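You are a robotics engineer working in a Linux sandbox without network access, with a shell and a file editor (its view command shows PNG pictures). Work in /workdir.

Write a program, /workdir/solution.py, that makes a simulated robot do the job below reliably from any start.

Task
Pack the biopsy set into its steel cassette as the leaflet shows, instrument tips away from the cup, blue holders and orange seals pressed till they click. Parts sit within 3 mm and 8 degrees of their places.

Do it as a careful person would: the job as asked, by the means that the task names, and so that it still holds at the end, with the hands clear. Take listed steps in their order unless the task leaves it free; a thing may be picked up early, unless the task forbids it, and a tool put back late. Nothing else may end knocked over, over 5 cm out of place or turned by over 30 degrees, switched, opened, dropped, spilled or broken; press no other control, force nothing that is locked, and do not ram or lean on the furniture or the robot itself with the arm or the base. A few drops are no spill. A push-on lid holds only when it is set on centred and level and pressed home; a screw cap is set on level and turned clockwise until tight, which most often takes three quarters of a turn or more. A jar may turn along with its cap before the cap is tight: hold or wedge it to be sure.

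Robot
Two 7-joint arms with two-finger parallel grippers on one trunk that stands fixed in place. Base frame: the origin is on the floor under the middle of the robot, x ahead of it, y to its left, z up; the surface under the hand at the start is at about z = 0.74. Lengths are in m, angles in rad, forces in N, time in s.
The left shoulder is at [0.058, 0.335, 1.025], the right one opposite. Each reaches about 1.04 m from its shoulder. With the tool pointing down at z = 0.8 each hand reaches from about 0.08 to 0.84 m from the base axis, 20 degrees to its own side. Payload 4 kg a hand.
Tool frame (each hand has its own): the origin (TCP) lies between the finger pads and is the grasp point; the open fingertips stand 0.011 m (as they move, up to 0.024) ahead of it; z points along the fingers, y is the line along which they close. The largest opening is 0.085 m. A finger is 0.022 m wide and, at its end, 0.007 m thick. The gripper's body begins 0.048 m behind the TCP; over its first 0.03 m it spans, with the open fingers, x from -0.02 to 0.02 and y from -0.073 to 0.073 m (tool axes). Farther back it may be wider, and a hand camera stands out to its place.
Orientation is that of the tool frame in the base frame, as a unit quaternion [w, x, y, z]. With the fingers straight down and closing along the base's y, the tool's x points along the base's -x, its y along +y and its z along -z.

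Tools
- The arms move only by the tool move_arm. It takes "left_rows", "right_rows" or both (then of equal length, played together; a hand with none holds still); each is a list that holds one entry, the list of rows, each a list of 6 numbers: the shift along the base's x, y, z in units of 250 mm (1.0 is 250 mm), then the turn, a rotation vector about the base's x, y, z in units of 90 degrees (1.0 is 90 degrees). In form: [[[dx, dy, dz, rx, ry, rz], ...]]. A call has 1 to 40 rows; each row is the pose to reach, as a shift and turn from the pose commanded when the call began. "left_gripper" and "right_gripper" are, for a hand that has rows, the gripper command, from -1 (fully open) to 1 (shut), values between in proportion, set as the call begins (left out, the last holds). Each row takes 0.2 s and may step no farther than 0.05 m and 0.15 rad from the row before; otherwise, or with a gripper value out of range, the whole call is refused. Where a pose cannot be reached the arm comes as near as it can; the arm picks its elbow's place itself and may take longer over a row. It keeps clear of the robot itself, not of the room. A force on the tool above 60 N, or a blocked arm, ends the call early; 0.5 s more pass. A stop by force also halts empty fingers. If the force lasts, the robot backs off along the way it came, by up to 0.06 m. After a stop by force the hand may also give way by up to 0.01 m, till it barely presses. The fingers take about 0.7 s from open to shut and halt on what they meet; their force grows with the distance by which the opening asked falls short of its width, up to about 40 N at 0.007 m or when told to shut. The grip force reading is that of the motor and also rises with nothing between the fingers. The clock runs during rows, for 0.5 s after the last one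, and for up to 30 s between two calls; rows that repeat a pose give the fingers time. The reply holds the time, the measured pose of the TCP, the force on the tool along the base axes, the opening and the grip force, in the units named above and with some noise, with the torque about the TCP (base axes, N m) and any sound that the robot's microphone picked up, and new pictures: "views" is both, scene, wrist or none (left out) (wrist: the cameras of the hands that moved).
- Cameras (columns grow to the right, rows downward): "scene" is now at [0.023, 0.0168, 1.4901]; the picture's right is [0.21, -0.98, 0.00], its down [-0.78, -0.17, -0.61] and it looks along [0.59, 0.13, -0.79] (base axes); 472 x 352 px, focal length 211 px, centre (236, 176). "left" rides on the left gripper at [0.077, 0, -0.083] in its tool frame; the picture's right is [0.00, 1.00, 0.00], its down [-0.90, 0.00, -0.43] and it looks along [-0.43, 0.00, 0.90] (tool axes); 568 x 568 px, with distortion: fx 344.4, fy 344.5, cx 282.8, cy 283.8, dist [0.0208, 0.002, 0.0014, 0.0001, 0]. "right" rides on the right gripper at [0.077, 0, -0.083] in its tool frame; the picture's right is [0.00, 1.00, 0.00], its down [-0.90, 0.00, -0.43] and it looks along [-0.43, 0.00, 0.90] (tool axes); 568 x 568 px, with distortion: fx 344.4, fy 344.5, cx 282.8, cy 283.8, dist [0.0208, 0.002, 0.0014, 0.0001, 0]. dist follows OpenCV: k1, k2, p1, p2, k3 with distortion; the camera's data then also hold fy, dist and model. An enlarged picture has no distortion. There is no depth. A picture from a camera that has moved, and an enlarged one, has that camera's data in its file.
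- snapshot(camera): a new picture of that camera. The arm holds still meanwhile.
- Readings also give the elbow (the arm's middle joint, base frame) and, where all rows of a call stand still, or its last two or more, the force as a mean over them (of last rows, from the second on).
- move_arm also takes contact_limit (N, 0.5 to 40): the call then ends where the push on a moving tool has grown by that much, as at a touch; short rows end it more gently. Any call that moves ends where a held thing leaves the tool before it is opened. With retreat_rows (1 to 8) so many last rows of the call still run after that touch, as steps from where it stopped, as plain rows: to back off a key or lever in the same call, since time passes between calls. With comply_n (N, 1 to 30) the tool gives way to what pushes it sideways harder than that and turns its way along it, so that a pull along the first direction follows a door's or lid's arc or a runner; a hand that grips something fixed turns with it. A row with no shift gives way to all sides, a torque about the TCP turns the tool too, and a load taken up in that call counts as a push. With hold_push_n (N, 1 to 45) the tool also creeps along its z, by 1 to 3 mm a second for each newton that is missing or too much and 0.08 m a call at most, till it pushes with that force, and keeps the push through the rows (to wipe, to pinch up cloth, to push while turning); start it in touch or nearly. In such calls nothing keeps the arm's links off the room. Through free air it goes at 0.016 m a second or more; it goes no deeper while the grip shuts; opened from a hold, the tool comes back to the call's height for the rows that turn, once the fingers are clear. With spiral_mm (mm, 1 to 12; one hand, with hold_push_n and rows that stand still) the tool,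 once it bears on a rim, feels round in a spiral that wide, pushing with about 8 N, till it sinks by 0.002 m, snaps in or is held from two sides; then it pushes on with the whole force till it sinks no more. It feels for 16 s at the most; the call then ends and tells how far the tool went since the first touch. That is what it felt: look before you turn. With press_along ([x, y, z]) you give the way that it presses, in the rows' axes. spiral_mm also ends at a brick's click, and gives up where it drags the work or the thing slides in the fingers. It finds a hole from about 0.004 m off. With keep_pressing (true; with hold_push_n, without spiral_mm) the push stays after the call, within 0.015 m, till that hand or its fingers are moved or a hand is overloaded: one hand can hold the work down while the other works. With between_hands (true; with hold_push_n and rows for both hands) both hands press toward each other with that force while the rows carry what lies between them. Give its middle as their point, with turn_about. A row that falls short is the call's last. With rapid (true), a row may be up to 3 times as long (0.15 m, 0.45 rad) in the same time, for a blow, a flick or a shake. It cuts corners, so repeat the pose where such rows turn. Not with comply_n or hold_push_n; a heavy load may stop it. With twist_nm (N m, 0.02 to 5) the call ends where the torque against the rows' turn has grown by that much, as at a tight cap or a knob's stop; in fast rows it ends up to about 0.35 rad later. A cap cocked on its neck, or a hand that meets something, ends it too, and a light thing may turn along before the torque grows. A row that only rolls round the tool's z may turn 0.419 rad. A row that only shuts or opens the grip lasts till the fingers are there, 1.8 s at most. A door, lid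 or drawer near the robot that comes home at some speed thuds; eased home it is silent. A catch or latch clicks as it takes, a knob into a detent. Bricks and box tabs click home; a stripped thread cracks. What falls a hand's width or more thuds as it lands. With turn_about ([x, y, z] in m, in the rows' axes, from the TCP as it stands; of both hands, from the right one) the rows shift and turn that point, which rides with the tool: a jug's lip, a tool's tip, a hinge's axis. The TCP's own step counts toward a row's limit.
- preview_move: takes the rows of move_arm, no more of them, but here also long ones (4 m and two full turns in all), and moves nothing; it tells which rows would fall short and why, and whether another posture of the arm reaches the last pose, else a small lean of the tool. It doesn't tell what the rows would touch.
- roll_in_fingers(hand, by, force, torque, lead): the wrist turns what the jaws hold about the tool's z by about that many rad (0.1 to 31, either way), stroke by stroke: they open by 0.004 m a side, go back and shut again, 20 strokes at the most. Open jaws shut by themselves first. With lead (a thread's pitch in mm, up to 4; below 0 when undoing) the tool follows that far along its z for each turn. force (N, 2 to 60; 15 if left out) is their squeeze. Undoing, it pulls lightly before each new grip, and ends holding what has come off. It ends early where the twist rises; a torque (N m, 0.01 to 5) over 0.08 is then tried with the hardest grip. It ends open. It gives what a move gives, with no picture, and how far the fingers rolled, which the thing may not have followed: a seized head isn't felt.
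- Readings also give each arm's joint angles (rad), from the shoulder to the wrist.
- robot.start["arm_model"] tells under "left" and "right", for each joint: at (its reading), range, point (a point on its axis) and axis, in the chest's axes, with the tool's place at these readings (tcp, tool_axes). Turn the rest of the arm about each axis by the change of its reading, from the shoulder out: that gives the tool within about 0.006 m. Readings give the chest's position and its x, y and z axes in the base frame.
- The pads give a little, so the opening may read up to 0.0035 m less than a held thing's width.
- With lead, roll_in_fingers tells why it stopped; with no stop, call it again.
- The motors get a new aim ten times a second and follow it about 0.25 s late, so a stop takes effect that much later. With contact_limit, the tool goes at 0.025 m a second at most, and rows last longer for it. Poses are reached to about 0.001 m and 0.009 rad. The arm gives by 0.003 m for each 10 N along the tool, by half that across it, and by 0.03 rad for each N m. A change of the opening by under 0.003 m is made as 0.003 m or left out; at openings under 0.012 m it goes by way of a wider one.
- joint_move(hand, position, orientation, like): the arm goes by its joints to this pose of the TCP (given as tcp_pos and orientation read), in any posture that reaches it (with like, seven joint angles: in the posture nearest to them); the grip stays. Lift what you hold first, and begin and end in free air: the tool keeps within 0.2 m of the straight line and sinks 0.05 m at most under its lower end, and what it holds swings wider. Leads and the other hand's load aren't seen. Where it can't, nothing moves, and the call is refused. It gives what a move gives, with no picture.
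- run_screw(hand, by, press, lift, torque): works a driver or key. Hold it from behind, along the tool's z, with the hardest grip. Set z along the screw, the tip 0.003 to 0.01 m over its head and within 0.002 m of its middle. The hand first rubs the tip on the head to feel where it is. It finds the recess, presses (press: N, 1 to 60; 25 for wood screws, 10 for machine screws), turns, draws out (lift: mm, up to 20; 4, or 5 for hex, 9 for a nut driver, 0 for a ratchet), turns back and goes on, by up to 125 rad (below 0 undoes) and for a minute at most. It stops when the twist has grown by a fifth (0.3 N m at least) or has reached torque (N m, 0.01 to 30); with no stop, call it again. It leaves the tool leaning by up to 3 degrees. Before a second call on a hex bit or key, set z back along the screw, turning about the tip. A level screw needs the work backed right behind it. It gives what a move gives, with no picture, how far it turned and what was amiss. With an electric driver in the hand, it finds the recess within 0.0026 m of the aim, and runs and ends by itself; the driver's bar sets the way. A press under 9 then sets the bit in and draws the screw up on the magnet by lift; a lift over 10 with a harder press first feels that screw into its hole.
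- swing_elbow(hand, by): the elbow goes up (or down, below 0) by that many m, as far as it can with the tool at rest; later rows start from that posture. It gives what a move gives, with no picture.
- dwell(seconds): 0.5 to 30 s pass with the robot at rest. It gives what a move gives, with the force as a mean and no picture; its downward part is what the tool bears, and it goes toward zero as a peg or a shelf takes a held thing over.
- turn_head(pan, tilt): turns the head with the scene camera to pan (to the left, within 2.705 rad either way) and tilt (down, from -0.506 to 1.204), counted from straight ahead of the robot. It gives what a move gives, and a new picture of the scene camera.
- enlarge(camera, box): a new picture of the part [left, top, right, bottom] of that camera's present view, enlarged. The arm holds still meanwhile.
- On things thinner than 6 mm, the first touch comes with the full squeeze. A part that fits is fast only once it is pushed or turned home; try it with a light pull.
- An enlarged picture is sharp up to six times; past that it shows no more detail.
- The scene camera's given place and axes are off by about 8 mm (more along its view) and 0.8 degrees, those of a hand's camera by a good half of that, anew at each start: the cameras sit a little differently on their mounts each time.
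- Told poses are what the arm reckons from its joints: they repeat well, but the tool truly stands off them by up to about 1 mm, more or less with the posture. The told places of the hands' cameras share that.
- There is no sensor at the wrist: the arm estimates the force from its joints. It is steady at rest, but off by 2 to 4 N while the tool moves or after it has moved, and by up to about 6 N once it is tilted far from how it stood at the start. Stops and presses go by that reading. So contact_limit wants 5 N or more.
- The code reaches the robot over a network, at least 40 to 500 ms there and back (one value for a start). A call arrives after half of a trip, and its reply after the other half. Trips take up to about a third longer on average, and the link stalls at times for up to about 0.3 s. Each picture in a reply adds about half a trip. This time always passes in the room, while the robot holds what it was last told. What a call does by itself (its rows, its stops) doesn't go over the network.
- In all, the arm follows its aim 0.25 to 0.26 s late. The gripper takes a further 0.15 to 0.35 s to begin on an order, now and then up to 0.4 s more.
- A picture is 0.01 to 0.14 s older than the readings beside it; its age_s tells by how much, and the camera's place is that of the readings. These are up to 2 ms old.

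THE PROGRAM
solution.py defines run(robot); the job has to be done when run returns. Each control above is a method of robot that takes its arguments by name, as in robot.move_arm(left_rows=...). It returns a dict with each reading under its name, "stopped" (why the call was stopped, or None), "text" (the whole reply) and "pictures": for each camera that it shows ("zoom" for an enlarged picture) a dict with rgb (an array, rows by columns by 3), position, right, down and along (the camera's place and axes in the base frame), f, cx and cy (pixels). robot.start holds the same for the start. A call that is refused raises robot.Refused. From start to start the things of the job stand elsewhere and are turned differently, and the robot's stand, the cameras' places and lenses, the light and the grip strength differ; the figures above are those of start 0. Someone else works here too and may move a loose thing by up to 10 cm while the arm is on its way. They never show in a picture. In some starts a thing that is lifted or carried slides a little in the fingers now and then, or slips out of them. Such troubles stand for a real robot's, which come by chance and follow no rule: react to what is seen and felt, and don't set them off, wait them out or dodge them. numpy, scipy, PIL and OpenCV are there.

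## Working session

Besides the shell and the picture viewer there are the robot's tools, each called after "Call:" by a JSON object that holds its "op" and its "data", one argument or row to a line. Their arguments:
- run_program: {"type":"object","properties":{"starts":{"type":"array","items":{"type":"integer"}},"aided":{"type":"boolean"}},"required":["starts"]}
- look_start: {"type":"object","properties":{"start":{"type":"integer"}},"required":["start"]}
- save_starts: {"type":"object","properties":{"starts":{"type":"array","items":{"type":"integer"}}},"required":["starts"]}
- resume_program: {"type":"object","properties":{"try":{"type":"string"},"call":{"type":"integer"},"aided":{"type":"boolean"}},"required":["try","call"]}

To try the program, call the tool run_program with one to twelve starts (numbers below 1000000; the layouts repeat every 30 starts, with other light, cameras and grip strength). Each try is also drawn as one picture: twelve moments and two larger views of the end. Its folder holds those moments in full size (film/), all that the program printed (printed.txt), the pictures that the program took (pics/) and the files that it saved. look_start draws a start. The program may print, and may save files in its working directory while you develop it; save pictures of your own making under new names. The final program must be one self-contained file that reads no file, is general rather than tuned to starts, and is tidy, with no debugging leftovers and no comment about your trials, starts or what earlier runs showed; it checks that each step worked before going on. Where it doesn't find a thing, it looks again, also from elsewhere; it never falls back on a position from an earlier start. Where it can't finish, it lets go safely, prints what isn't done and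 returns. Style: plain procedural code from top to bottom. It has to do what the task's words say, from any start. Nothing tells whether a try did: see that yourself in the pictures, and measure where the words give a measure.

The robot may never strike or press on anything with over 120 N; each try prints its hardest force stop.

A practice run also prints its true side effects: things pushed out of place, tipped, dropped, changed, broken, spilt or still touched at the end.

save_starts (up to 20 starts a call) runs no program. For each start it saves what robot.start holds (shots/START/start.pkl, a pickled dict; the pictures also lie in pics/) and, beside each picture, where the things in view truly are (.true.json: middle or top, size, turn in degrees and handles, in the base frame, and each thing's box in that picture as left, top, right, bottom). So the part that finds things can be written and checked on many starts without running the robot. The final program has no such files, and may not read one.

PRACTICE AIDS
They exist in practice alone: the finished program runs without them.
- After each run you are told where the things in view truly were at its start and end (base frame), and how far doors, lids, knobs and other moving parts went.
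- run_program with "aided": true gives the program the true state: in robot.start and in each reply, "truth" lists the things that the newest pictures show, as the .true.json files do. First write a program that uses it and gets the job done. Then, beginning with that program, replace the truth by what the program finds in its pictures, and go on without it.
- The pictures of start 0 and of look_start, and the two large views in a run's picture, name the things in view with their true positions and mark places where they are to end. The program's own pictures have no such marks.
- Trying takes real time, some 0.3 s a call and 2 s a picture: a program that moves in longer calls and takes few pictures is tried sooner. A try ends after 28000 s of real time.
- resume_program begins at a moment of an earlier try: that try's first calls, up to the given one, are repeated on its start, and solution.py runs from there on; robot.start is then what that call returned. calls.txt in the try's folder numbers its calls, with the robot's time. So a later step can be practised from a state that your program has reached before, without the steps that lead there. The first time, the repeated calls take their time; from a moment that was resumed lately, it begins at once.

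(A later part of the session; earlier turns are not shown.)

```bash
cd /workdir && ls && cat build.sh && cat tb.sh && wc -l src/*.py && diff -r src src_048 | head -200
```

```text
__pycache__
ask1.py
ask2.py
ask3.py
ast1.py
audit.py
ax1.py
ax2.py
ax3.py
ax4.py
bu1.py
bu2.py
bu3.py
bu4.py
bu5.py
bu6.py
build.sh
cal1.py
cal2.py
cal3.py
cal4.py
cal5.py
cam1.py
cam2.py
cas6.pkl
cb1.py
cb2.py
chk1.py
chk2.py
cq.py
cu10.py
cu7.py
cu8.py
cu9.py
cup1.py
cup2.py
cup3.py
cup4.py
cup5.py
d1.py
d2.py
d3.py
det1.py
dev.py
e.py
ed.py
emp.py
er1.py
ev.sh
ex1.py
ex2.py
ex3.py
ex4.py
ext.py
final_candidate.py
fit1.py
fix10.py
fl1.py
gr1.py
gr2.py
h1.py
h2.py
h3.py
h4.py
hs.py
ih.py
ih1.py
ih2.py
ih3.py
ih4.py
inj.py
leaf1.py
leaf2.py
leaf3.py
lf1.py
lf2.py
lf3.py
lf4.py
lg.sh
lib0.py
lk1.py
ls1.py
m.png
m1.png
m2.png
mc.py
mc2.py
mc3.py
meas1.py
meas2.py
meas3.py
meas4.py
meas5.py
mkresume.py
mont.py
mv.py
off.py
ov.py
ov2.py
ov3.py
ph1.py
pics
pl4.py
pl5.py
pl6.py
pl7.py
pl8.py
plan1.py
plan2.py
plan3.py
qd.py
rank.py
reg.py
reg2.py
regcmp.py
runs
rv.py
sc1.py
set1.py
shots
sl1.py
sl2.py
sl3.py
sl4.py
slide1.py
slips.py
sm.py
solution.py
src
src_022
src_023
src_024
src_025
src_026
src_027
src_029
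src_033
src_034
src_044
src_047
src_048
st1.py
st2.py
st3.py
st4.py
st5.py
start0
stk.py
tab.py
tab2.py
tb.sh
tr.py
tune.py
tune2.py
us1.py
vm.py
vv.py
wb.py
wr.py
#!/bin/bash
cd /workdir
if [ "$1" = "-f" ]; then cat src/[a-s]_*.py src/z_run.py | grep -v '#D$' > solution.py
else cat src/[a-s]_*.py src/${1:-z_run.py} > solution.py; fi
python3 -m py_compile solution.py && wc -l solution.py
#!/bin/bash
# tb.sh run pattern before after
grep -v 'stock\|  cassette' runs/$1/log.txt | grep -B${3:-10} -A${4:-1} "TROUBLE $2" | sed 's/  */ /g; s/, /,/g; s/TRUE est-true/T/; s/the commanded pose.*//' | cut -c1-215
   105 src/a_base.py
   143 src/b_shapes.py
   264 src/c_arm.py
   223 src/d_cam.py
   313 src/e_see.py
   191 src/f_find.py
   203 src/g_plan.py
   178 src/h_hand.py
   216 src/i_pack.py
    86 src/t_axial.py
    36 src/t_capture.py
    84 src/t_drop.py
    80 src/t_drop2.py
    64 src/t_far.py
    70 src/t_far2.py
    72 src/t_resume.py
    64 src/z_run.py
  2392 total
diff -r src/d_cam.py src_048/d_cam.py
182,189c182,185
<         if match is None:
<             continue
<         sights.append((view, *match))
<         fit = least_squares(misfit, guess, loss="soft_l1", f_scale=0.02, x_scale=spread)
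<         if length(fit.fun[:-len(guess)]) > 0.6 * np.sqrt(len(sights)):  # This view disagrees with the others.
<             sights.pop()
<         else:
<             guess, state["skew"][hand] = fit.x, nudge(fit.x)
---
>         if match is not None:
>             sights.append((view, *match))
>             guess = least_squares(misfit, guess, loss="soft_l1", f_scale=0.02, x_scale=spread).x
>             state["skew"][hand] = nudge(guess)
diff -r src/g_plan.py src_048/g_plan.py
128,129c128
<     (what to do, hand, number of the grip, pose of the part), or none if there is no way. The first is
<     a "pinch" instead of a "pick" where the fingers will get only a slight hold.
---
>     (what to do, hand, number of the grip, pose of the part), or none if there is no way.
146c145
<     cost += np.array([g["cost"] for g in grips])[:, None] + LAST_RESORT * (roles == "askew")[:, None, None, None]
---
>     cost += np.array([g["cost"] for g in grips])[:, None] + DETOUR * (roles == "askew")[:, None, None, None]
174,175c173
<             firm = roles[n] == "start" and grips[g]["cost"] < LAST_RESORT
<             total, route = totals.min(), [("pick" if firm else "pinch", n, h, g)]
---
>             total, route = totals.min(), [("take", n, h, g)]
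diff -r src/h_hand.py src_048/h_hand.py
21c21
< def advance(hand, point, way=-Z, touch=6):
---
> def advance(hand, point, way=-Z):
26c26
<     move(hand, shift(*way * short()) @ state["aim"][hand], step=3 * MM, rest=1, contact_limit=touch)
---
>     move(hand, shift(*way * short()) @ state["aim"][hand], step=3 * MM, rest=1, contact_limit=6)
143,176d142
< 
< 
< def tips_at(hand, point, lean):
<     """The tool pose that brings the lower edge of the shut, leaning fingertips to a point."""
<     return placed_at(outward(hand, point, lean), point) @ shift(11 * MM, 0, -fingertip(0))
< 
< 
< def draw_in(part):
<     """Hooks one end of a bar that lies across at the edge of reach and draws it nearer; tells whether it could."""
<     middle, along = middle_of(part["name"], part["pose"]), part["pose"][:3, 0]
<     hand, solids = nearer_hand(middle), obstacles(surroundings(but=part))
<     inward, across = shoulder(hand) - middle, unit(np.cross(along, Z))
<     if part["name"] != "bar" or abs(inward @ across) < 0.62:
<         return False
<     way, options = across * np.sign(inward @ across), []
<     for end, lean in itertools.product((-0.05, -0.03, 0.03, 0.05), (12, 20, 28, 36, 44)):
<         hook = middle + end * along - 3 * MM * Z
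<         path = [shift(*travelled * way) @ tips_at(hand, hook, lean) for travelled in np.arange(-0.04, 0.07, 0.02)]
<         room = max(crowding(tool, 0, solids) for tool in path) + crowding(path[0], 0, obstacles(surroundings()))
<         leverage = 2 * abs(end) + end * along @ unit(inward)
<         options.append((strain(hand, path[0]) + room + lean / 15 - 60 * leverage, path))
<     cost, path = min(options, key=lambda option: option[0])
<     note("draw in %.1f" % cost, brief(path[0] @ DOWN))  #D
<     if cost == np.inf:
<         return False
<     park(other(hand))
<     travel(hand, shift(z=0.035) @ path[0], width=0)
<     line_up(hand, shift(z=0.025) @ path[0])
<     if advance(hand, path[0][:3, 3]) < 2.5 * MM:
<         advance(hand, path[4][:3, 3], way, touch=12)
<     move(hand, shift(*-0.01 * way) @ state["aim"][hand])
<     back_off(hand, 0.045)
<     part["pose"], part["leeway"] = shift(*0.02 * way) @ part["pose"], 0.05
<     return True
diff -r src/i_pack.py src_048/i_pack.py
32c32,33
<     tools = {lean: tips_at(hand, wanted, lean) for lean in (10, 18, 26, 34)}
---
>     tools = {lean: placed_at(outward(hand, wanted, lean), wanted) @ shift(11 * MM, 0, -fingertip(0))
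>              for lean in (10, 18, 26, 34)}
141c142
<         if action in ("pick", "pinch"):
---
>         if action == "take" and i == 0:
174c175
<     for attempt in range(12):
---
>     for _ in range(12):
187,188c188
<             hard_to_take = part and (not stops or (stops[0][0] == "pinch" and attempt % 3 < 2))
<             if hard_to_take and (draw_in(part) or make_room(part)):
---
>             if part and (not stops or GRIPS[KIND[name]][stops[0][2]]["cost"] == LAST_RESORT) and make_room(part):
Only in src: t_far.py
Only in src: t_far2.py
```

```bash
cd /workdir && ./build.sh -f && awk 'length>120' solution.py | wc -l; grep -n 'note(\|truth\|pickle' solution.py | head; sed -n 1,520p solution.py
```

```text
1850 solution.py
0
"""Packs the biopsy set into its cassette in the order of the leaflet.

The hand cameras are first calibrated on the holes in the cassette's floor. Then each part is found by
fitting its shape to two pictures, gripped (and turned upright if need be), felt into its seat, pressed
home, and checked by its click or by sight.

Poses are 4 x 4 matrices in the base frame and lengths are in m; shapes are written in mm.
"""
import itertools

import cv2
import numpy as np
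from scipy.optimize import least_squares
from scipy.spatial import ConvexHull, cKDTree
from scipy.spatial.transform import Rotation

MM = 0.001
X, Y, Z = np.eye(3)
HANDS = ("left", "right")
SIDE = {"left": 1, "right": -1}

# What is known at the moment:
#   reply, aim, clicks            the last readings, each hand's commanded pose, the count of clicks heard
#   lens, mount, skew, balance    each hand's camera as told, and the corrections of its pose and colours
#   cassette, board, leaflet      the poses of the fixtures
#   loose, held, packed           the parts on the table, in each hand and in the cassette
#   refuted, doubts               sightings that proved false and grips that failed
state = {}


class Trouble(Exception):
    """A step did not work out and has to be tried afresh."""


# ---------------------------------------------------------------- geometry

def shift(x=0.0, y=0.0, z=0.0):
    pose = np.eye(4)
    pose[:3, 3] = x, y, z
    return pose


def spin(vector):
    pose = np.eye(4)
    pose[:3, :3] = cv2.Rodrigues(np.asarray(vector, float))[0]
    return pose


def turn(axis, degrees):
    return spin(axis * np.radians(degrees))


def rotvec(pose):
    return Rotation.from_matrix(pose[:3, :3]).as_rotvec()


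def inverse(pose):
    return np.linalg.inv(pose)


def apply(pose, points):
    return points @ pose[:3, :3].T + pose[:3, 3]


def placed_at(pose, point):
    pose = pose.copy()
    pose[:3, 3] = point
    return pose


def length(vectors):
    return np.linalg.norm(vectors, axis=-1)


def unit(vectors):
    return vectors / np.maximum(length(vectors), 1e-12)[..., None]


def heading(vector):
    return np.degrees(np.arctan2(vector[1], vector[0]))


def angle_between(a, b):
    return np.degrees(np.arccos(np.clip(unit(a) @ unit(b), -1, 1)))


def nudge(step):
    """The small motion made of three shifts and a rotation vector."""
    return shift(*step[:3]) @ spin(step[3:6])


# ---------------------------------------------------------------- shapes: unions of convex solids

def solid(corners):
    """A convex solid: corners, face planes and points along the edges (place, direction, two normals)."""
    corners = np.array(corners, float) * MM
    hull = ConvexHull(corners)
    spacing = np.clip(np.ptp(corners, axis=0).max() / 45, 1.2 * MM, 6 * MM)
    edges = []
    for facet, neighbours in enumerate(hull.neighbors):
        for k, neighbour in enumerate(neighbours):
            n1, n2 = hull.equations[[facet, neighbour], :3]
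            if neighbour > facet and n1 @ n2 < 0.9999:
                a, b = corners[np.delete(hull.simplices[facet], k)]
                count = round(length(b - a) / spacing)
                edges += [(a + (b - a) * (i + 0.5) / count, unit(b - a), n1, n2) for i in range(count)]
    return {"corners": corners, "planes": np.unique(hull.equations.round(6), axis=0), "edges": np.array(edges)}


def box(x, y, z):
    return solid(list(itertools.product(x, y, z)))


def slab(x, y, half_x, half_y, z):
    return box((x - half_x, x + half_x), (y - half_y, y + half_y), z)


def drum(*rings, x=0, y=0):
    """A solid of revolution through rings of (radius, height)."""
    sides = 16 if rings[0][0] < 6 else 32
    angles = np.arange(sides) * 2 * np.pi / sides
    return solid([(x + r * np.cos(a), y + r * np.sin(a), z) for r, z in rings for a in angles])


def disc(radius, z, x=0, y=0):
    """A circle on a surface: a seam or the rim of a hole."""
    return drum((radius, z - 0.04), (radius, z + 0.04), x=x, y=y)


def shape(*solids, colour=None):
    """Joins solids, the first of which bears the colour, and drops the edges along their joints."""
    kept = []
    for piece in solids:
        edges = piece["edges"]
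        for neighbour in solids:
            for normal in (2, 3):
                probe = np.c_[edges[:, 0] + 0.2 * MM * edges[:, normal], np.ones(len(edges))]
                buried = (probe @ neighbour["planes"].T).max(axis=1) < 0.01 * MM
                edges = edges[~buried | (np.ptp(piece["corners"][:, 2]) < 0.1 * MM)]
        kept.append(edges)
    corners = np.vstack([piece["corners"] for piece in solids])
    return {"solids": solids, "edges": np.vstack(kept), "corners": corners, "colour": colour,
            "middle": solids[0]["corners"].mean(axis=0), "size": np.ptp(corners, axis=0).max()}


def tooth(left, right):
    profile = (left, 14), (right, 14), (right, 20), (right - 3, 23), (left + 3, 23), (left, 20)
    return solid([(x, y, z) for x, z in profile for y in (-6, 6)])


def bush(colour):
    return shape(drum((6.5, 16), (6.5, 29)), drum((5, 0), (5, 16)), disc(1.6, 29), colour=colour)


def instrument(colour, *tip):
    return shape(drum((5, -32.3), (6.8, -30.2), (6.8, 30.2), (5, 32.3)), drum((3, -54), (3, 54)), *tip, colour=colour)


BLUE = (50, 100, 148)
SHAPES = {
    "block": shape(slab(0, 0, 36, 12, (0, 15)), *[disc(5.4, 15, x) for x in (-25, 0, 25)], colour=BLUE),
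    "bar": shape(slab(0, 0, 62, 6, (0, 14)),
                 *[tooth(max(x - 11.3, -62), min(x + 11.3, 62)) for x in range(-60, 61, 30)], colour=BLUE),
    "red probe": instrument((150, 35, 35), drum((1.2, 54), (1.2, 64.5)), drum((2.4, 64.5), (2.4, 69))),
    "yellow obturator": instrument((190, 150, 30), drum((3, 54), (3, 61), (1.2, 69))),
    "green tamper": instrument((35, 115, 55), drum((2, 54), (2, 65)), drum((4.9, 65), (4.9, 69))),
    "purple gauge": instrument((105, 70, 140), drum((4.5, 55), (4.5, 59.2)), drum((1, 59.2), (1, 69))),
    "white bush": bush((210, 206, 200)),
    "black bush": bush((36, 36, 36)),
    "pink bush": bush((158, 104, 120)),
    "vial": shape(drum((7.7, 21.5), (7.7, 32)), drum((7, 0), (6.7, 21.5)), colour=(95, 67, 48)),
    "cup": shape(drum((17.8, 0), (17.4, 28)), disc(15.15, 28), disc(17.8, 3.7), colour=(130, 130, 130)),
    "seal": shape(drum((9, 0), (9, 15.5), (7.5, 17)), disc(3.7, 0), colour=(160, 85, 36)),
    "lid": shape(slab(0, 0, 29.4, 6.2, (3, 21)), slab(0, 0, 118.3, 73, (0, 3)), slab(0, 0, 114, 69, (2.96, 3.04)),
                 *[disc(r, 3, x) for r in (4.2, 8.65) for x in (-130, 130)], colour=(50, 103, 105)),
    "floor": shape(slab(0, 0, 73, 118, (-4, 0)), slab(0, 78, 65.5, 9.2, (0, 4)), slab(0, -6, 65.5, 9.2, (0, 4)),
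                   slab(-24, -86, 39.5, 15.4, (0, 4)), drum((21.3, 0), (21.3, 5.3), x=42, y=-74),
                   drum((10, 0), (10, 9.3), x=-20, y=-50)),
    "walls": shape(*[piece for s in (-1, 1) for piece in (
        slab(71.5 * s, 0, 1.5, 118, (0, 35.5)), slab(0, 116.5 * s, 70, 1.5, (0, 35.5)),
        slab(0, 130 * s, 14, 12, (27, 33)), drum((3.3, 33), (3.3, 46), (2.1, 49.3), y=130 * s))]),
    "board": shape(slab(0, 0, 170, 290, (0, 8)), slab(25, -225, 11, 51, (8, 18)), slab(-47, -226, 13, 13, (8, 18)),
                   slab(-116.5, 221, 6, 65, (8, 31)), slab(-32, 221, 6, 65, (8, 31)),
                   *[piece for s in (-1, 1) for piece in (
                       slab(-83, 68 * s, 48, 4, (8, 16)), slab(80, 122 * s, 25, 3, (8, 16)),
                       slab(3, 88 * s, 3, 14, (8, 16)), slab(157, 88 * s, 3, 14, (8, 16)))]),
    "leaflet": shape(box((0, 297), (-210, 210), (-1, 0)), box((13, 83), (-155.5, -45.5), (-0.04, 0.04)),
                     *[slab(54, 101 * s, 46, 100, (-0.04, 0.04)) for s in (-1, 1)]),
    "table": shape(slab(0, 0, 900, 1200, (-50, 0)), slab(680, 0, 300, 1200, (0, 150))),
    "finger": shape(box((-11, 11), (0, 7.5), (-38, 0)),
                    solid([(x, y, z) for x in (-11, 11) for y, z in ((7, -2), (13.5, -7), (14.5, -40), (7, -40))]),
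                    solid([(x * w, y, z) for x in (-1, 1) for w, y, z in (
                        (14, 7, -38), (14, 16, -38), (14, 33, -46), (20, 48, -100), (20, 7, -100))])),
    "palm": shape(slab(0, 0, 20, 42, (-92, -48)), drum((43, -380), (43, -92)), slab(-43, 0, 13, 22, (-125, -78)),
                  slab(81, 0, 19, 24, (-118, -79)), slab(60, 0, 22, 48, (-182, -120))),
}
INSTRUMENTS = ("purple gauge", "green tamper", "yellow obturator", "red probe")
BUSHES = ("white bush", "black bush", "pink bush")
GREY = ("cup", "white bush")
KIND = {"block": "block", "bar": "bar", **dict.fromkeys(INSTRUMENTS, "instrument"), **dict.fromkeys(BUSHES, "bush"),
        "vial": "vial", "cup": "cup", "lid": "lid", "seal": "seal"}

# The ways a kind of part can rest, the right way up first, and the turn after which each looks the same.
UPRIGHT, LYING, ON_SIDE, INVERTED = np.eye(4), turn(Y, 90), turn(X, 90), turn(X, 180)
RESTS = {"block": [(UPRIGHT, 180), (ON_SIDE, 360), (INVERTED, 180)],
         "bar": [(UPRIGHT, 180), (ON_SIDE, 360), (INVERTED, 180)],
         "instrument": [(LYING, 360)],
         "bush": [(UPRIGHT, 1), (turn(Y, 86), 360), (INVERTED, 1)],
         "vial": [(UPRIGHT, 1), (turn(Y, 87), 360), (INVERTED, 1)],
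         "cup": [(UPRIGHT, 1), (LYING, 360), (INVERTED, 1)],
         "seal": [(UPRIGHT, 1), (LYING, 360), (INVERTED, 1)],
         "lid": [(UPRIGHT, 180)]}


def seat(x, y, z, orientation=UPRIGHT):
    return shift(x * MM, y * MM, z * MM) @ orientation


# The leaflet's steps: each part and its place in the cassette.
TIP_LEFT = turn(Z, 90) @ LYING
STEPS = [("block", seat(-24, -86, 0)), ("bar", seat(0, 78, 0)), ("bar", seat(0, -6, 0)),
         *[(name, seat(x, 36, 17, TIP_LEFT)) for name, x in zip(INSTRUMENTS, (45, 15, -15, -45))],
         *[(name, seat(x, -86, 4)) for name, x in zip(BUSHES, (-49, -24, 1))],
         ("vial", seat(-20, -50, 0)), ("cup", seat(42, -74, 0)), ("lid", seat(0, 0, 35.5, turn(Z, 90))),
         ("seal", seat(0, 130, 38.5)), ("seal", seat(0, -130, 38.5))]
CLICKING = ("block", "bar", "seal")
PUSH_FITS = CLICKING + BUSHES

# Heights over the seated place (mm): where a part meets its seat, where the hand aims while it feels
# for the seat, and under which the part has found it.
ENTRY = {"block": (4, -4, 2.6), "bar": (4, -4, 2.6), "instrument": (9, -1, 4.5), "bush": (11, -1, 9.6),
         "vial": (9.3, -1, 4.6), "cup": (5.3, -2.7, 2.6), "lid": (14, -1, 7), "seal": (11, 3, 6.2)}


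# ---------------------------------------------------------------- the arms

UPPER_ARM, FOREARM, WRIST = 0.421, 0.3145, 0.3095
JOINT_SIGNS = {"left": np.array([-1, 1, 1, 1, 1, 1, 1]), "right": np.array([1, 1, -1, 1, -1, 1, -1])}
DOWN = turn(X, 180)


def shoulder(hand):
    return np.array([0.06, 0.335 * SIDE[hand], 1.025])


def other(hand):
    return "left" if hand == "right" else "right"


def nearer_hand(point):
    return "left" if point[1] > 0 else "right"


def tool_from_joints(hand, joints):
    a = joints * JOINT_SIGNS[hand]
    pose = shift(*shoulder(hand))
    for i, link in enumerate((UPPER_ARM, FOREARM, WRIST)):
        pose = pose @ spin(Z * a[2 * i]) @ spin(Y * a[2 * i + 1]) @ shift(z=link)
    return pose @ spin(Z * (a[6] + np.pi))


def postures(hand, tools):
    """Elbow-up joint angles for many tool poses, and how strained each is (inf: out of reach)."""
    span = tools[:, :3, 3] - WRIST * tools[:, :3, 2] - shoulder(hand)
    distance = length(span)
    bend = np.arccos(np.clip((distance ** 2 - UPPER_ARM ** 2 - FOREARM ** 2) / (2 * UPPER_ARM * FOREARM), -1, 1))
    clear_of_trunk = span[:, 0] > 0.14 + 0.55 * np.clip(-span[:, 1] * SIDE[hand] - 0.4, 0, 0.3)
    joints, least = np.zeros((len(tools), 7)), np.full(len(tools), np.inf)
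    for swivel in (0 * bend, 0 * bend + 0.6, 0 * bend - 0.6):
        ahead, aside = FOREARM * np.sin(bend) * np.cos(swivel), FOREARM * np.sin(bend) * np.sin(swivel)
        out = np.sqrt(np.maximum(length(span[:, :2]) ** 2 - aside ** 2, 1e-6))
        pan = np.arctan2(span[:, 1], span[:, 0]) - np.arctan2(aside, out)
        pitch = np.arctan2(out, span[:, 2]) - np.arctan2(ahead, UPPER_ARM + FOREARM * np.cos(bend))
        forearm = Rotation.from_euler("ZYZ", np.c_[pan, pitch, swivel]) * Rotation.from_rotvec(np.outer(bend, Y))
        m = (forearm.inv().as_matrix() @ tools[:, :3, :3] * [-1, -1, 1]).transpose(1, 2, 0)
        twist, roll = np.arctan2(m[1, 2], m[0, 2]), np.arctan2(m[2, 1], -m[2, 0])
        flex = np.arccos(np.clip(m[2, 2], -1, 1))
        excess = np.maximum(np.c_[0.8 - bend, flex - 1.7, 0.5 - flex, abs(twist) - 1.5, abs(roll) - 2.2], 0)
        cost = excess @ [4, 3, 6, 1.5, 2] + 0.4 * abs(swivel) + 0.05 * abs(roll)
        better = (cost < least) & (distance > 0.29) & (distance < 0.72) & clear_of_trunk
        better &= (np.abs(np.c_[flex, twist, roll, pan]) < [1.95, 2.6, 2.8, 1.9]).all(axis=1)
        joints[better], least[better] = np.c_[pan, pitch, swivel, bend, twist, flex, roll][better], cost[better]
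    return joints * JOINT_SIGNS[hand], least


def strain(hand, tool):
    return postures(hand, tool[None])[1][0]


def within_reach(hand, tool):
    """Draws a pose in toward the shoulder where it would stretch the arm straight."""
    span = tool[:3, 3] - WRIST * tool[:3, 2] - shoulder(hand)
    excess = length(span[:2]) - np.sqrt(max(0.722 ** 2 - span[2] ** 2, 0))
    return shift(*-max(excess, 0) * unit(span[:2])) @ tool


def tool_pose(hand):
    w, x, y, z = state["reply"][hand + "_orientation"]
    return shift(*state["reply"][hand + "_tcp_pos"]) @ spin(Rotation.from_quat([x, y, z, w]).as_rotvec())


def opening(hand):
    return state["reply"][hand + "_gripper_width"]


def force(hand):
    return np.array(state["reply"][hand + "_ft_force"])


def held_pose(hand):
    return tool_pose(hand) @ state["held"][hand]["pose"]


def check_grips():
    """Notices a part that has left the fingers, and notes the ground below as the place to look for it."""
    for hand, held in list(state["held"].items()):
        if MM < opening(hand) < held["width"] - 6 * MM:
            state["reply"] = state["robot"].dwell(seconds=1)
            held["width"] = opening(hand)
        if opening(hand) <= MM:
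            pose = stood(held["name"], RESTS[KIND[held["name"]]][0][0], middle_of(held["name"], held_pose(hand)))
            del state["held"][hand]
            if not state["held"]:
                state["loose"].append({"name": held["name"], "pose": pose, "quality": 1, "leeway": 0.1})
                raise Trouble("it slipped out of the fingers")


def take_reply(hand, reply, target):
    """Keeps the readings and the commanded pose; tells whether the call ran to its end."""
    state["reply"] = reply
    sounds = " ".join(line for line in reply["text"].splitlines() if line.startswith("heard"))
    state["clicks"] += sounds.count("snap") + sounds.count("click") - sounds.count("pop")
    complete = not reply["stopped"] and "out of reach" not in reply["text"]
    state["aim"][hand] = target if complete else tool_pose(hand)
    check_grips()
    return complete


def move(hand, *targets, width=None, step=0.04, rest=0, **options):
    """Moves in straight lines through the targets; the fingers set off for the width at once."""
    path = [state["aim"][hand]]
    for target in targets or path[:1]:
        last = path[-1]
        way, swing = (target - last)[:3, 3], rotvec(target @ inverse(last))
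        count = int(max(length(way) / step, length(swing) / 0.13)) + 1
        path += [placed_at(spin(swing * share) @ last, last[:3, 3] + way * share)
                 for share in np.arange(1, count + 1) / count]
    path += path[-1:] * rest
    if width is not None:
        options[hand + "_gripper"] = float(np.clip(1 - 2 * width / 0.085, -1, 1))
    while len(path) > 1:
        rows = []
        for pose in path[1:41]:
            rows.append([*(pose - path[0])[:3, 3] / 0.25, *rotvec(pose @ inverse(path[0])) / (np.pi / 2)])
            if length(rows[-1][3:]) > 1.5:
                break
        path = path[len(rows):]
        options[hand + "_rows"] = [np.array(rows).tolist()]
        if not take_reply(hand, state["robot"].move_arm(**options), path[0]):
            return False
    return True


def swing_to(hand, target):
    """Goes to a pose in free air by the joints."""
    x, y, z, w = Rotation.from_matrix(target[:3, :3]).as_quat().tolist()
    reply = state["robot"].joint_move(hand=hand, position=target[:3, 3].tolist(), orientation=[w, x, y, z],
                                      like=postures(hand, target[None])[0][0].tolist())
    return take_reply(hand, reply, target)


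def outward(hand, point, lean, roll=0, sideways=0):
    """A tool orientation that leans away from the shoulder, with the camera on the far side."""
    return turn(Z, heading(point - shoulder(hand))) @ turn(Y, -lean) @ turn(X, sideways) @ turn(Z, roll) @ DOWN


# ---------------------------------------------------------------- keeping clear of things

def fingertip(width):
    """How far ahead of the TCP the fingertips stand."""
    return np.interp(width, [0, 0.036, 0.06, 0.085], [0.024, 0.023, 0.019, 0.0108])


def fingers(tool, width):
    return [("finger", tool @ turn(Z, angle) @ shift(0, width / 2, fingertip(width))) for angle in (0, 180)]


def skin(name, spacing):
    """Points spread over the surface of a shape."""
    points = [SHAPES[name]["corners"], SHAPES[name]["edges"][::2, 0]]
    for piece in SHAPES[name]["solids"]:
        ranges = [np.arange(values.min() + spacing / 2, values.max(), spacing) for values in piece["corners"].T]
        grid = np.stack(np.meshgrid(*ranges), axis=-1).reshape(-1, 3)
        heights = grid @ piece["planes"][:, :3].T + piece["planes"][:, 3]
        height, normal = heights.max(axis=1), piece["planes"][heights.argmax(axis=1), :3]
        points.append((grid - height[:, None] * normal)[(height < 0) & (height > -spacing)])
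    return np.vstack(points)


# Close points across the fingertip keep a thin wall from passing between them.
TIP_LINES = [np.linspace((x, *a), (x, *b), 16) * MM
             for x in (-11, 11) for a, b in (((0, 0), (7.5, 0)), ((7, -2), (13.5, -7)))]
FINGER_SKIN, PALM_SKIN = np.vstack([skin("finger", 7 * MM), *TIP_LINES]), skin("palm", 14 * MM)


def gripper_points(width):
    return np.vstack([PALM_SKIN] + [apply(pose, FINGER_SKIN) for _, pose in fingers(np.eye(4), width)])


def fixtures():
    frames = {"table": "board", "board": "board", "floor": "cassette", "walls": "cassette", "leaflet": "leaflet"}
    return [(name, state[frame]) for name, frame in frames.items() if frame in state]


def packed_things():
    return [(name, state["cassette"] @ pose) for name, pose in state["packed"]]


def surroundings(but=None):
    return fixtures() + packed_things() + [(part["name"], part["pose"]) for part in state["loose"] if part is not but]


def obstacles(things):
    """The things' solids, each drawn down to the ground: bounding boxes and planes."""
    bounds, planes = [], []
    for name, pose in things:
        for piece in SHAPES[name]["solids"]:
            corners, normals = apply(pose, piece["corners"]), piece["planes"][:, :3] @ pose[:3, :3].T
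            normals[:, 2] = np.maximum(normals[:, 2], 0)
            normals = np.vstack([unit(normals[length(normals) > 0.05]), Z])
            bounds.append([[*corners.min(axis=0)[:2], 0], corners.max(axis=0)])
            planes.append((normals.T, (corners @ normals.T).max(axis=0)))
    return np.array(bounds).reshape(-1, 2, 3) + [[-15 * MM], [15 * MM]], planes


def gaps(points, solids):
    """How far the points stay from each solid near them; below zero they are inside."""
    bounds, planes = solids
    result = [15 * MM]
    for i in np.flatnonzero(((bounds[:, 0] < points.max(axis=0)) & (bounds[:, 1] > points.min(axis=0))).all(axis=1)):
        near = points[points[:, 2] < bounds[i, 1, 2]]
        near = near[((near > bounds[i, 0]) & (near < bounds[i, 1])).all(axis=1)]
        if len(near):
            result.append((near @ planes[i][0] - planes[i][1]).max(axis=1).min())
    return np.array(result)


def safe_way(hand, target, width):
    """Waypoints to a pose that turn the tool as its joints would and pass over or in front of things."""
    start = state["aim"][hand]
    begin, end = np.array(state["reply"][hand + "_joint angles"]), postures(hand, target[None])[0][0]
    count = int(max(length((target - start)[:3, 3]) / 0.03, np.abs(end - begin).max() / 0.15,
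                    length(rotvec(target @ inverse(start))) / 0.11)) + 2
    first, last = (rotvec(pose @ inverse(tool_from_joints(hand, joints)))
                   for pose, joints in ((start, begin), (target, end)))
    way = np.array([placed_at(spin(first * (1 - s) + last * s) @ tool_from_joints(hand, begin * (1 - s) + end * s),
                              (start * (1 - s) + target * s)[:3, 3]) for s in np.linspace(0, 1, count)])
    body, idle = gripper_points(max(width, opening(hand))), other(hand)
    if hand in state["held"]:
        held = state["held"][hand]
        body = np.vstack([body, apply(held["pose"], SHAPES[held["name"]]["edges"][:, 0])])
    things = surroundings() + [("palm", tool_pose(idle)), *fingers(tool_pose(idle), opening(idle))]
    solids = obstacles(things + ([(state["held"][idle]["name"], held_pose(idle))] if idle in state["held"] else []))
    for rise, back in sorted(itertools.product(np.arange(0, 0.33, 0.015), (0, 0.06, 0.12, 0.2)), key=sum):
        raised = way.copy()
        raised[:, 2, 3] = np.maximum(way[:, 2, 3], way[:, 2, 3].min() + rise)
        detour = raised.copy()
        detour[:, 0, 3] = np.minimum(way[:, 0, 3], way[:, 0, 3].max() - back)
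        path = [within_reach(hand, pose) for pose in (raised[0], *detour, raised[-1])]
        if all(gaps(apply((a + b) / 2, body), solids).min() > 7 * MM and gaps(apply(b, body), solids).min() > 7 * MM
               for a, b in zip(path[:1] + path, path)):
            way = [b for a, b in zip([start] + path, path) if not np.allclose(a, b, atol=1e-5)]
            pauses = [[b] * 2 * int(b[2, 3] > a[2, 3] + 5 * MM) for a, b in ((start, path[0]), (target, path[-1]))]
            return pauses[0] + way + pauses[1] + [target]
    raise Trouble("no clear way")


def travel(hand, target, width=None):
    """Brings a hand through free air to a pose."""
    way = safe_way(hand, target, width or 0)
    if not move(hand, *way, width=width):
        if state["reply"]["stopped"]:
            raise Trouble("stopped on the way")
        above = shift(z=0.07) @ target
        if not (move(hand, shift(z=0.07) @ tool_pose(hand)) and swing_to(hand, above) and move(hand, target)):
            raise Trouble("out of reach")


def park(hand):
    spot = np.array([0.36, 0.52 * SIDE[hand], 1.03])
    if length(tool_pose(hand)[:3, 3] - spot) > 0.02:
        travel(hand, placed_at(outward(hand, spot, -5), spot))


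# ---------------------------------------------------------------- the hand cameras

TABLE_HEIGHT, FLOOR_HEIGHT = 0.74, 0.012
HOLE_PITCH, HOLE_ROWS, ROWS_UNDER_RIBS = 11 * MM, np.array([5, 9]), (0, 8)

# The tool's lean, roll and sideways tilt (degrees), the cassette's distance and how far aside it is in the picture.
CALIBRATION_VIEWS = ((25, 0, 0, 0.33, 0), (22, 80, 0, 0.27, 0), (12, 130, 0, 0.3, 0), (32, 0, 22, 0.25, 0),
                     (20, 0, 0, 0.28, -0.4), (20, 0, 0, 0.28, 0.4), (32, 0, -22, 0.27, 0), (18, -85, 0, 0.26, 0))


def told_camera(picture):
    axes = np.array([picture["right"], picture["down"], picture["along"]]).T
    return shift(*picture["position"]) @ spin(Rotation.from_matrix(axes).as_rotvec())


def project(view, points):
    local = apply(inverse(view["camera"]), points)
    return view["centre"] + view["f"] * local[..., :2] / np.maximum(local[..., 2:], 1e-3)


def cast(view, pixels, height):
    """Where the rays through these pixels meet a level plane."""
    pixels = np.atleast_2d(pixels)
    rays = np.c_[(pixels - view["centre"]) / view["f"], np.ones(len(pixels))] @ view["camera"][:3, :3].T
    eye = view["camera"][:3, 3]
    return eye + rays * (height - eye[2]) / np.minimum(rays[:, 2:], -0.05)
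```

```bash
cd /workdir && ./tb.sh 054_start49 "bar" 25 1 | head -80
```

```text
 336.5 67 INSERTED bar -0.9 clicks 1
 338.1 67 r [657.9,77.0,786.8] [0.3,-16.6,0.2] err [0.1,0.0,-0.4] F [0.0,1.0,1.2] w 0.012 38.3
 339.6 67 r [657.9,77.0,786.7] [0.3,-16.6,0.2] err [0.1,0.0,-0.5] F [-0.1,0.9,0.9] w 0.016 0.1
 341.6 67 r [658.0,77.2,831.4] [0.3,-16.6,0.2] err [0.1,0.2,-0.3] F [0.2,-1.1,0.5] w 0.016 0.1
 341.6 67 STEP bar
 347.5 67 r [359.7,-520.0,1029.4] [1.3,4.8,-31.6] err [-0.3,0.0,-0.6] F [-0.8,1.8,0.6] w 0.016 0.0
 350.9 67 l [632.9,332.9,945.8] [0.2,-23.0,-0.5] err [0.2,-0.8,-0.3] F [1.1,-0.7,-0.7] w 0.0852 0.1
 352.5 67 photo 42 left
 355.1 67 l [715.4,221.2,949.9] [-1.6,-17.7,-10.0] err [0.4,-1.0,0.0] F [0.7,-0.6,0.1] w 0.0852 0.0
 356.6 67 photo 43 left
 356.6 70 examine bar 0.87/0 0.87/1 [767.1,275.1,752.9] [89.3,-1.0,-11.3] T [0.5,0.7,0.1] yaw 0.0 tilt 89 (est 89.2)
 356.6 70 settled [767.1,275.1,753.5] [89.3,-1.0,-11.3] T [0.5,0.7,0.7] yaw 0.0 tilt 89 (est 89.2)
 356.6 73 plan bar 3.47 4 | pick left g72 0.1 [720,270,779,-1,-1,-8] | meeting left g72 0.2 [452,6,902,-45,-8,3] | take right g6 0.1 [497,-24,904,45,-8,-3] | seat right g6 0.1 [661,-7,787,0,-8,0]
 356.6 73 opens 8
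 364.6 73 l [720.1,270.8,823.7] [-1.0,-1.4,-7.9] err [-0.3,-0.1,-0.2] F [-0.4,-0.3,0.2] w 0.0308 0.0
 366.1 73 photo 44 left
 366.1 73 last look bar 0.85 0.93 [-0.0,-0.2,-0.2] [-0.0,-0.1,-0.0] T [0.5,0.5,0.5] yaw 0.0 tilt 89 (est 89.2)
 368.1 73 l [720.7,270.2,801.0] [-1.0,-1.5,-8.0] err [0.4,-0.2,0.4] F [0.2,-1.6,-0.1] w 0.0308 0.1
 369.5 73 l [720.8,270.2,801.2] [-1.0,-1.5,-8.0] err [0.7,-0.3,0.9] F [0.3,-1.6,0.0] w 0.0308 0.2
 370.9 73 l [719.9,270.4,800.1] [-1.0,-1.5,-8.0] err [0.2,-0.3,0.1] F [0.1,-0.9,-0.4] w 0.0308 0.2
 372.4 73 l [719.8,270.5,800.0] [-1.0,-1.5,-8.0] err [-0.2,-0.2,-0.3] F [0.2,-0.9,-0.4] w 0.0308 0.1
 375.1 73 l [720.1,270.5,779.2] [-1.0,-1.5,-8.0] err [0.2,0.1,0.3] F [0.8,-1.0,0.2] w 0.0308 0.0
 376.5 73 l [720.2,270.4,779.5] [-0.5,-1.4,-8.0] err [0.3,0.0,0.6] F [0.4,-1.6,0.0] w 0.0 30.4
 377.9 73 l [720.2,270.4,779.4] [-0.5,-1.4,-8.0] err [0.3,0.0,0.5] F [0.2,-1.5,0.0] w 0.0308 0.2
 379.9 73 l [720.6,270.3,824.8] [-0.6,-1.5,-8.0] err [0.3,-0.8,0.4] F [0.0,0.1,-1.9] w 0.0308 0.2
 379.9 73 TROUBLE bar the fingers missed it
 382.2 73 l [632.2,334.2,946.5] [0.2,-23.0,-0.2] err [-0.3,0.5,0.1] F [0.2,-1.3,0.1] w 0.0848 0.1
```

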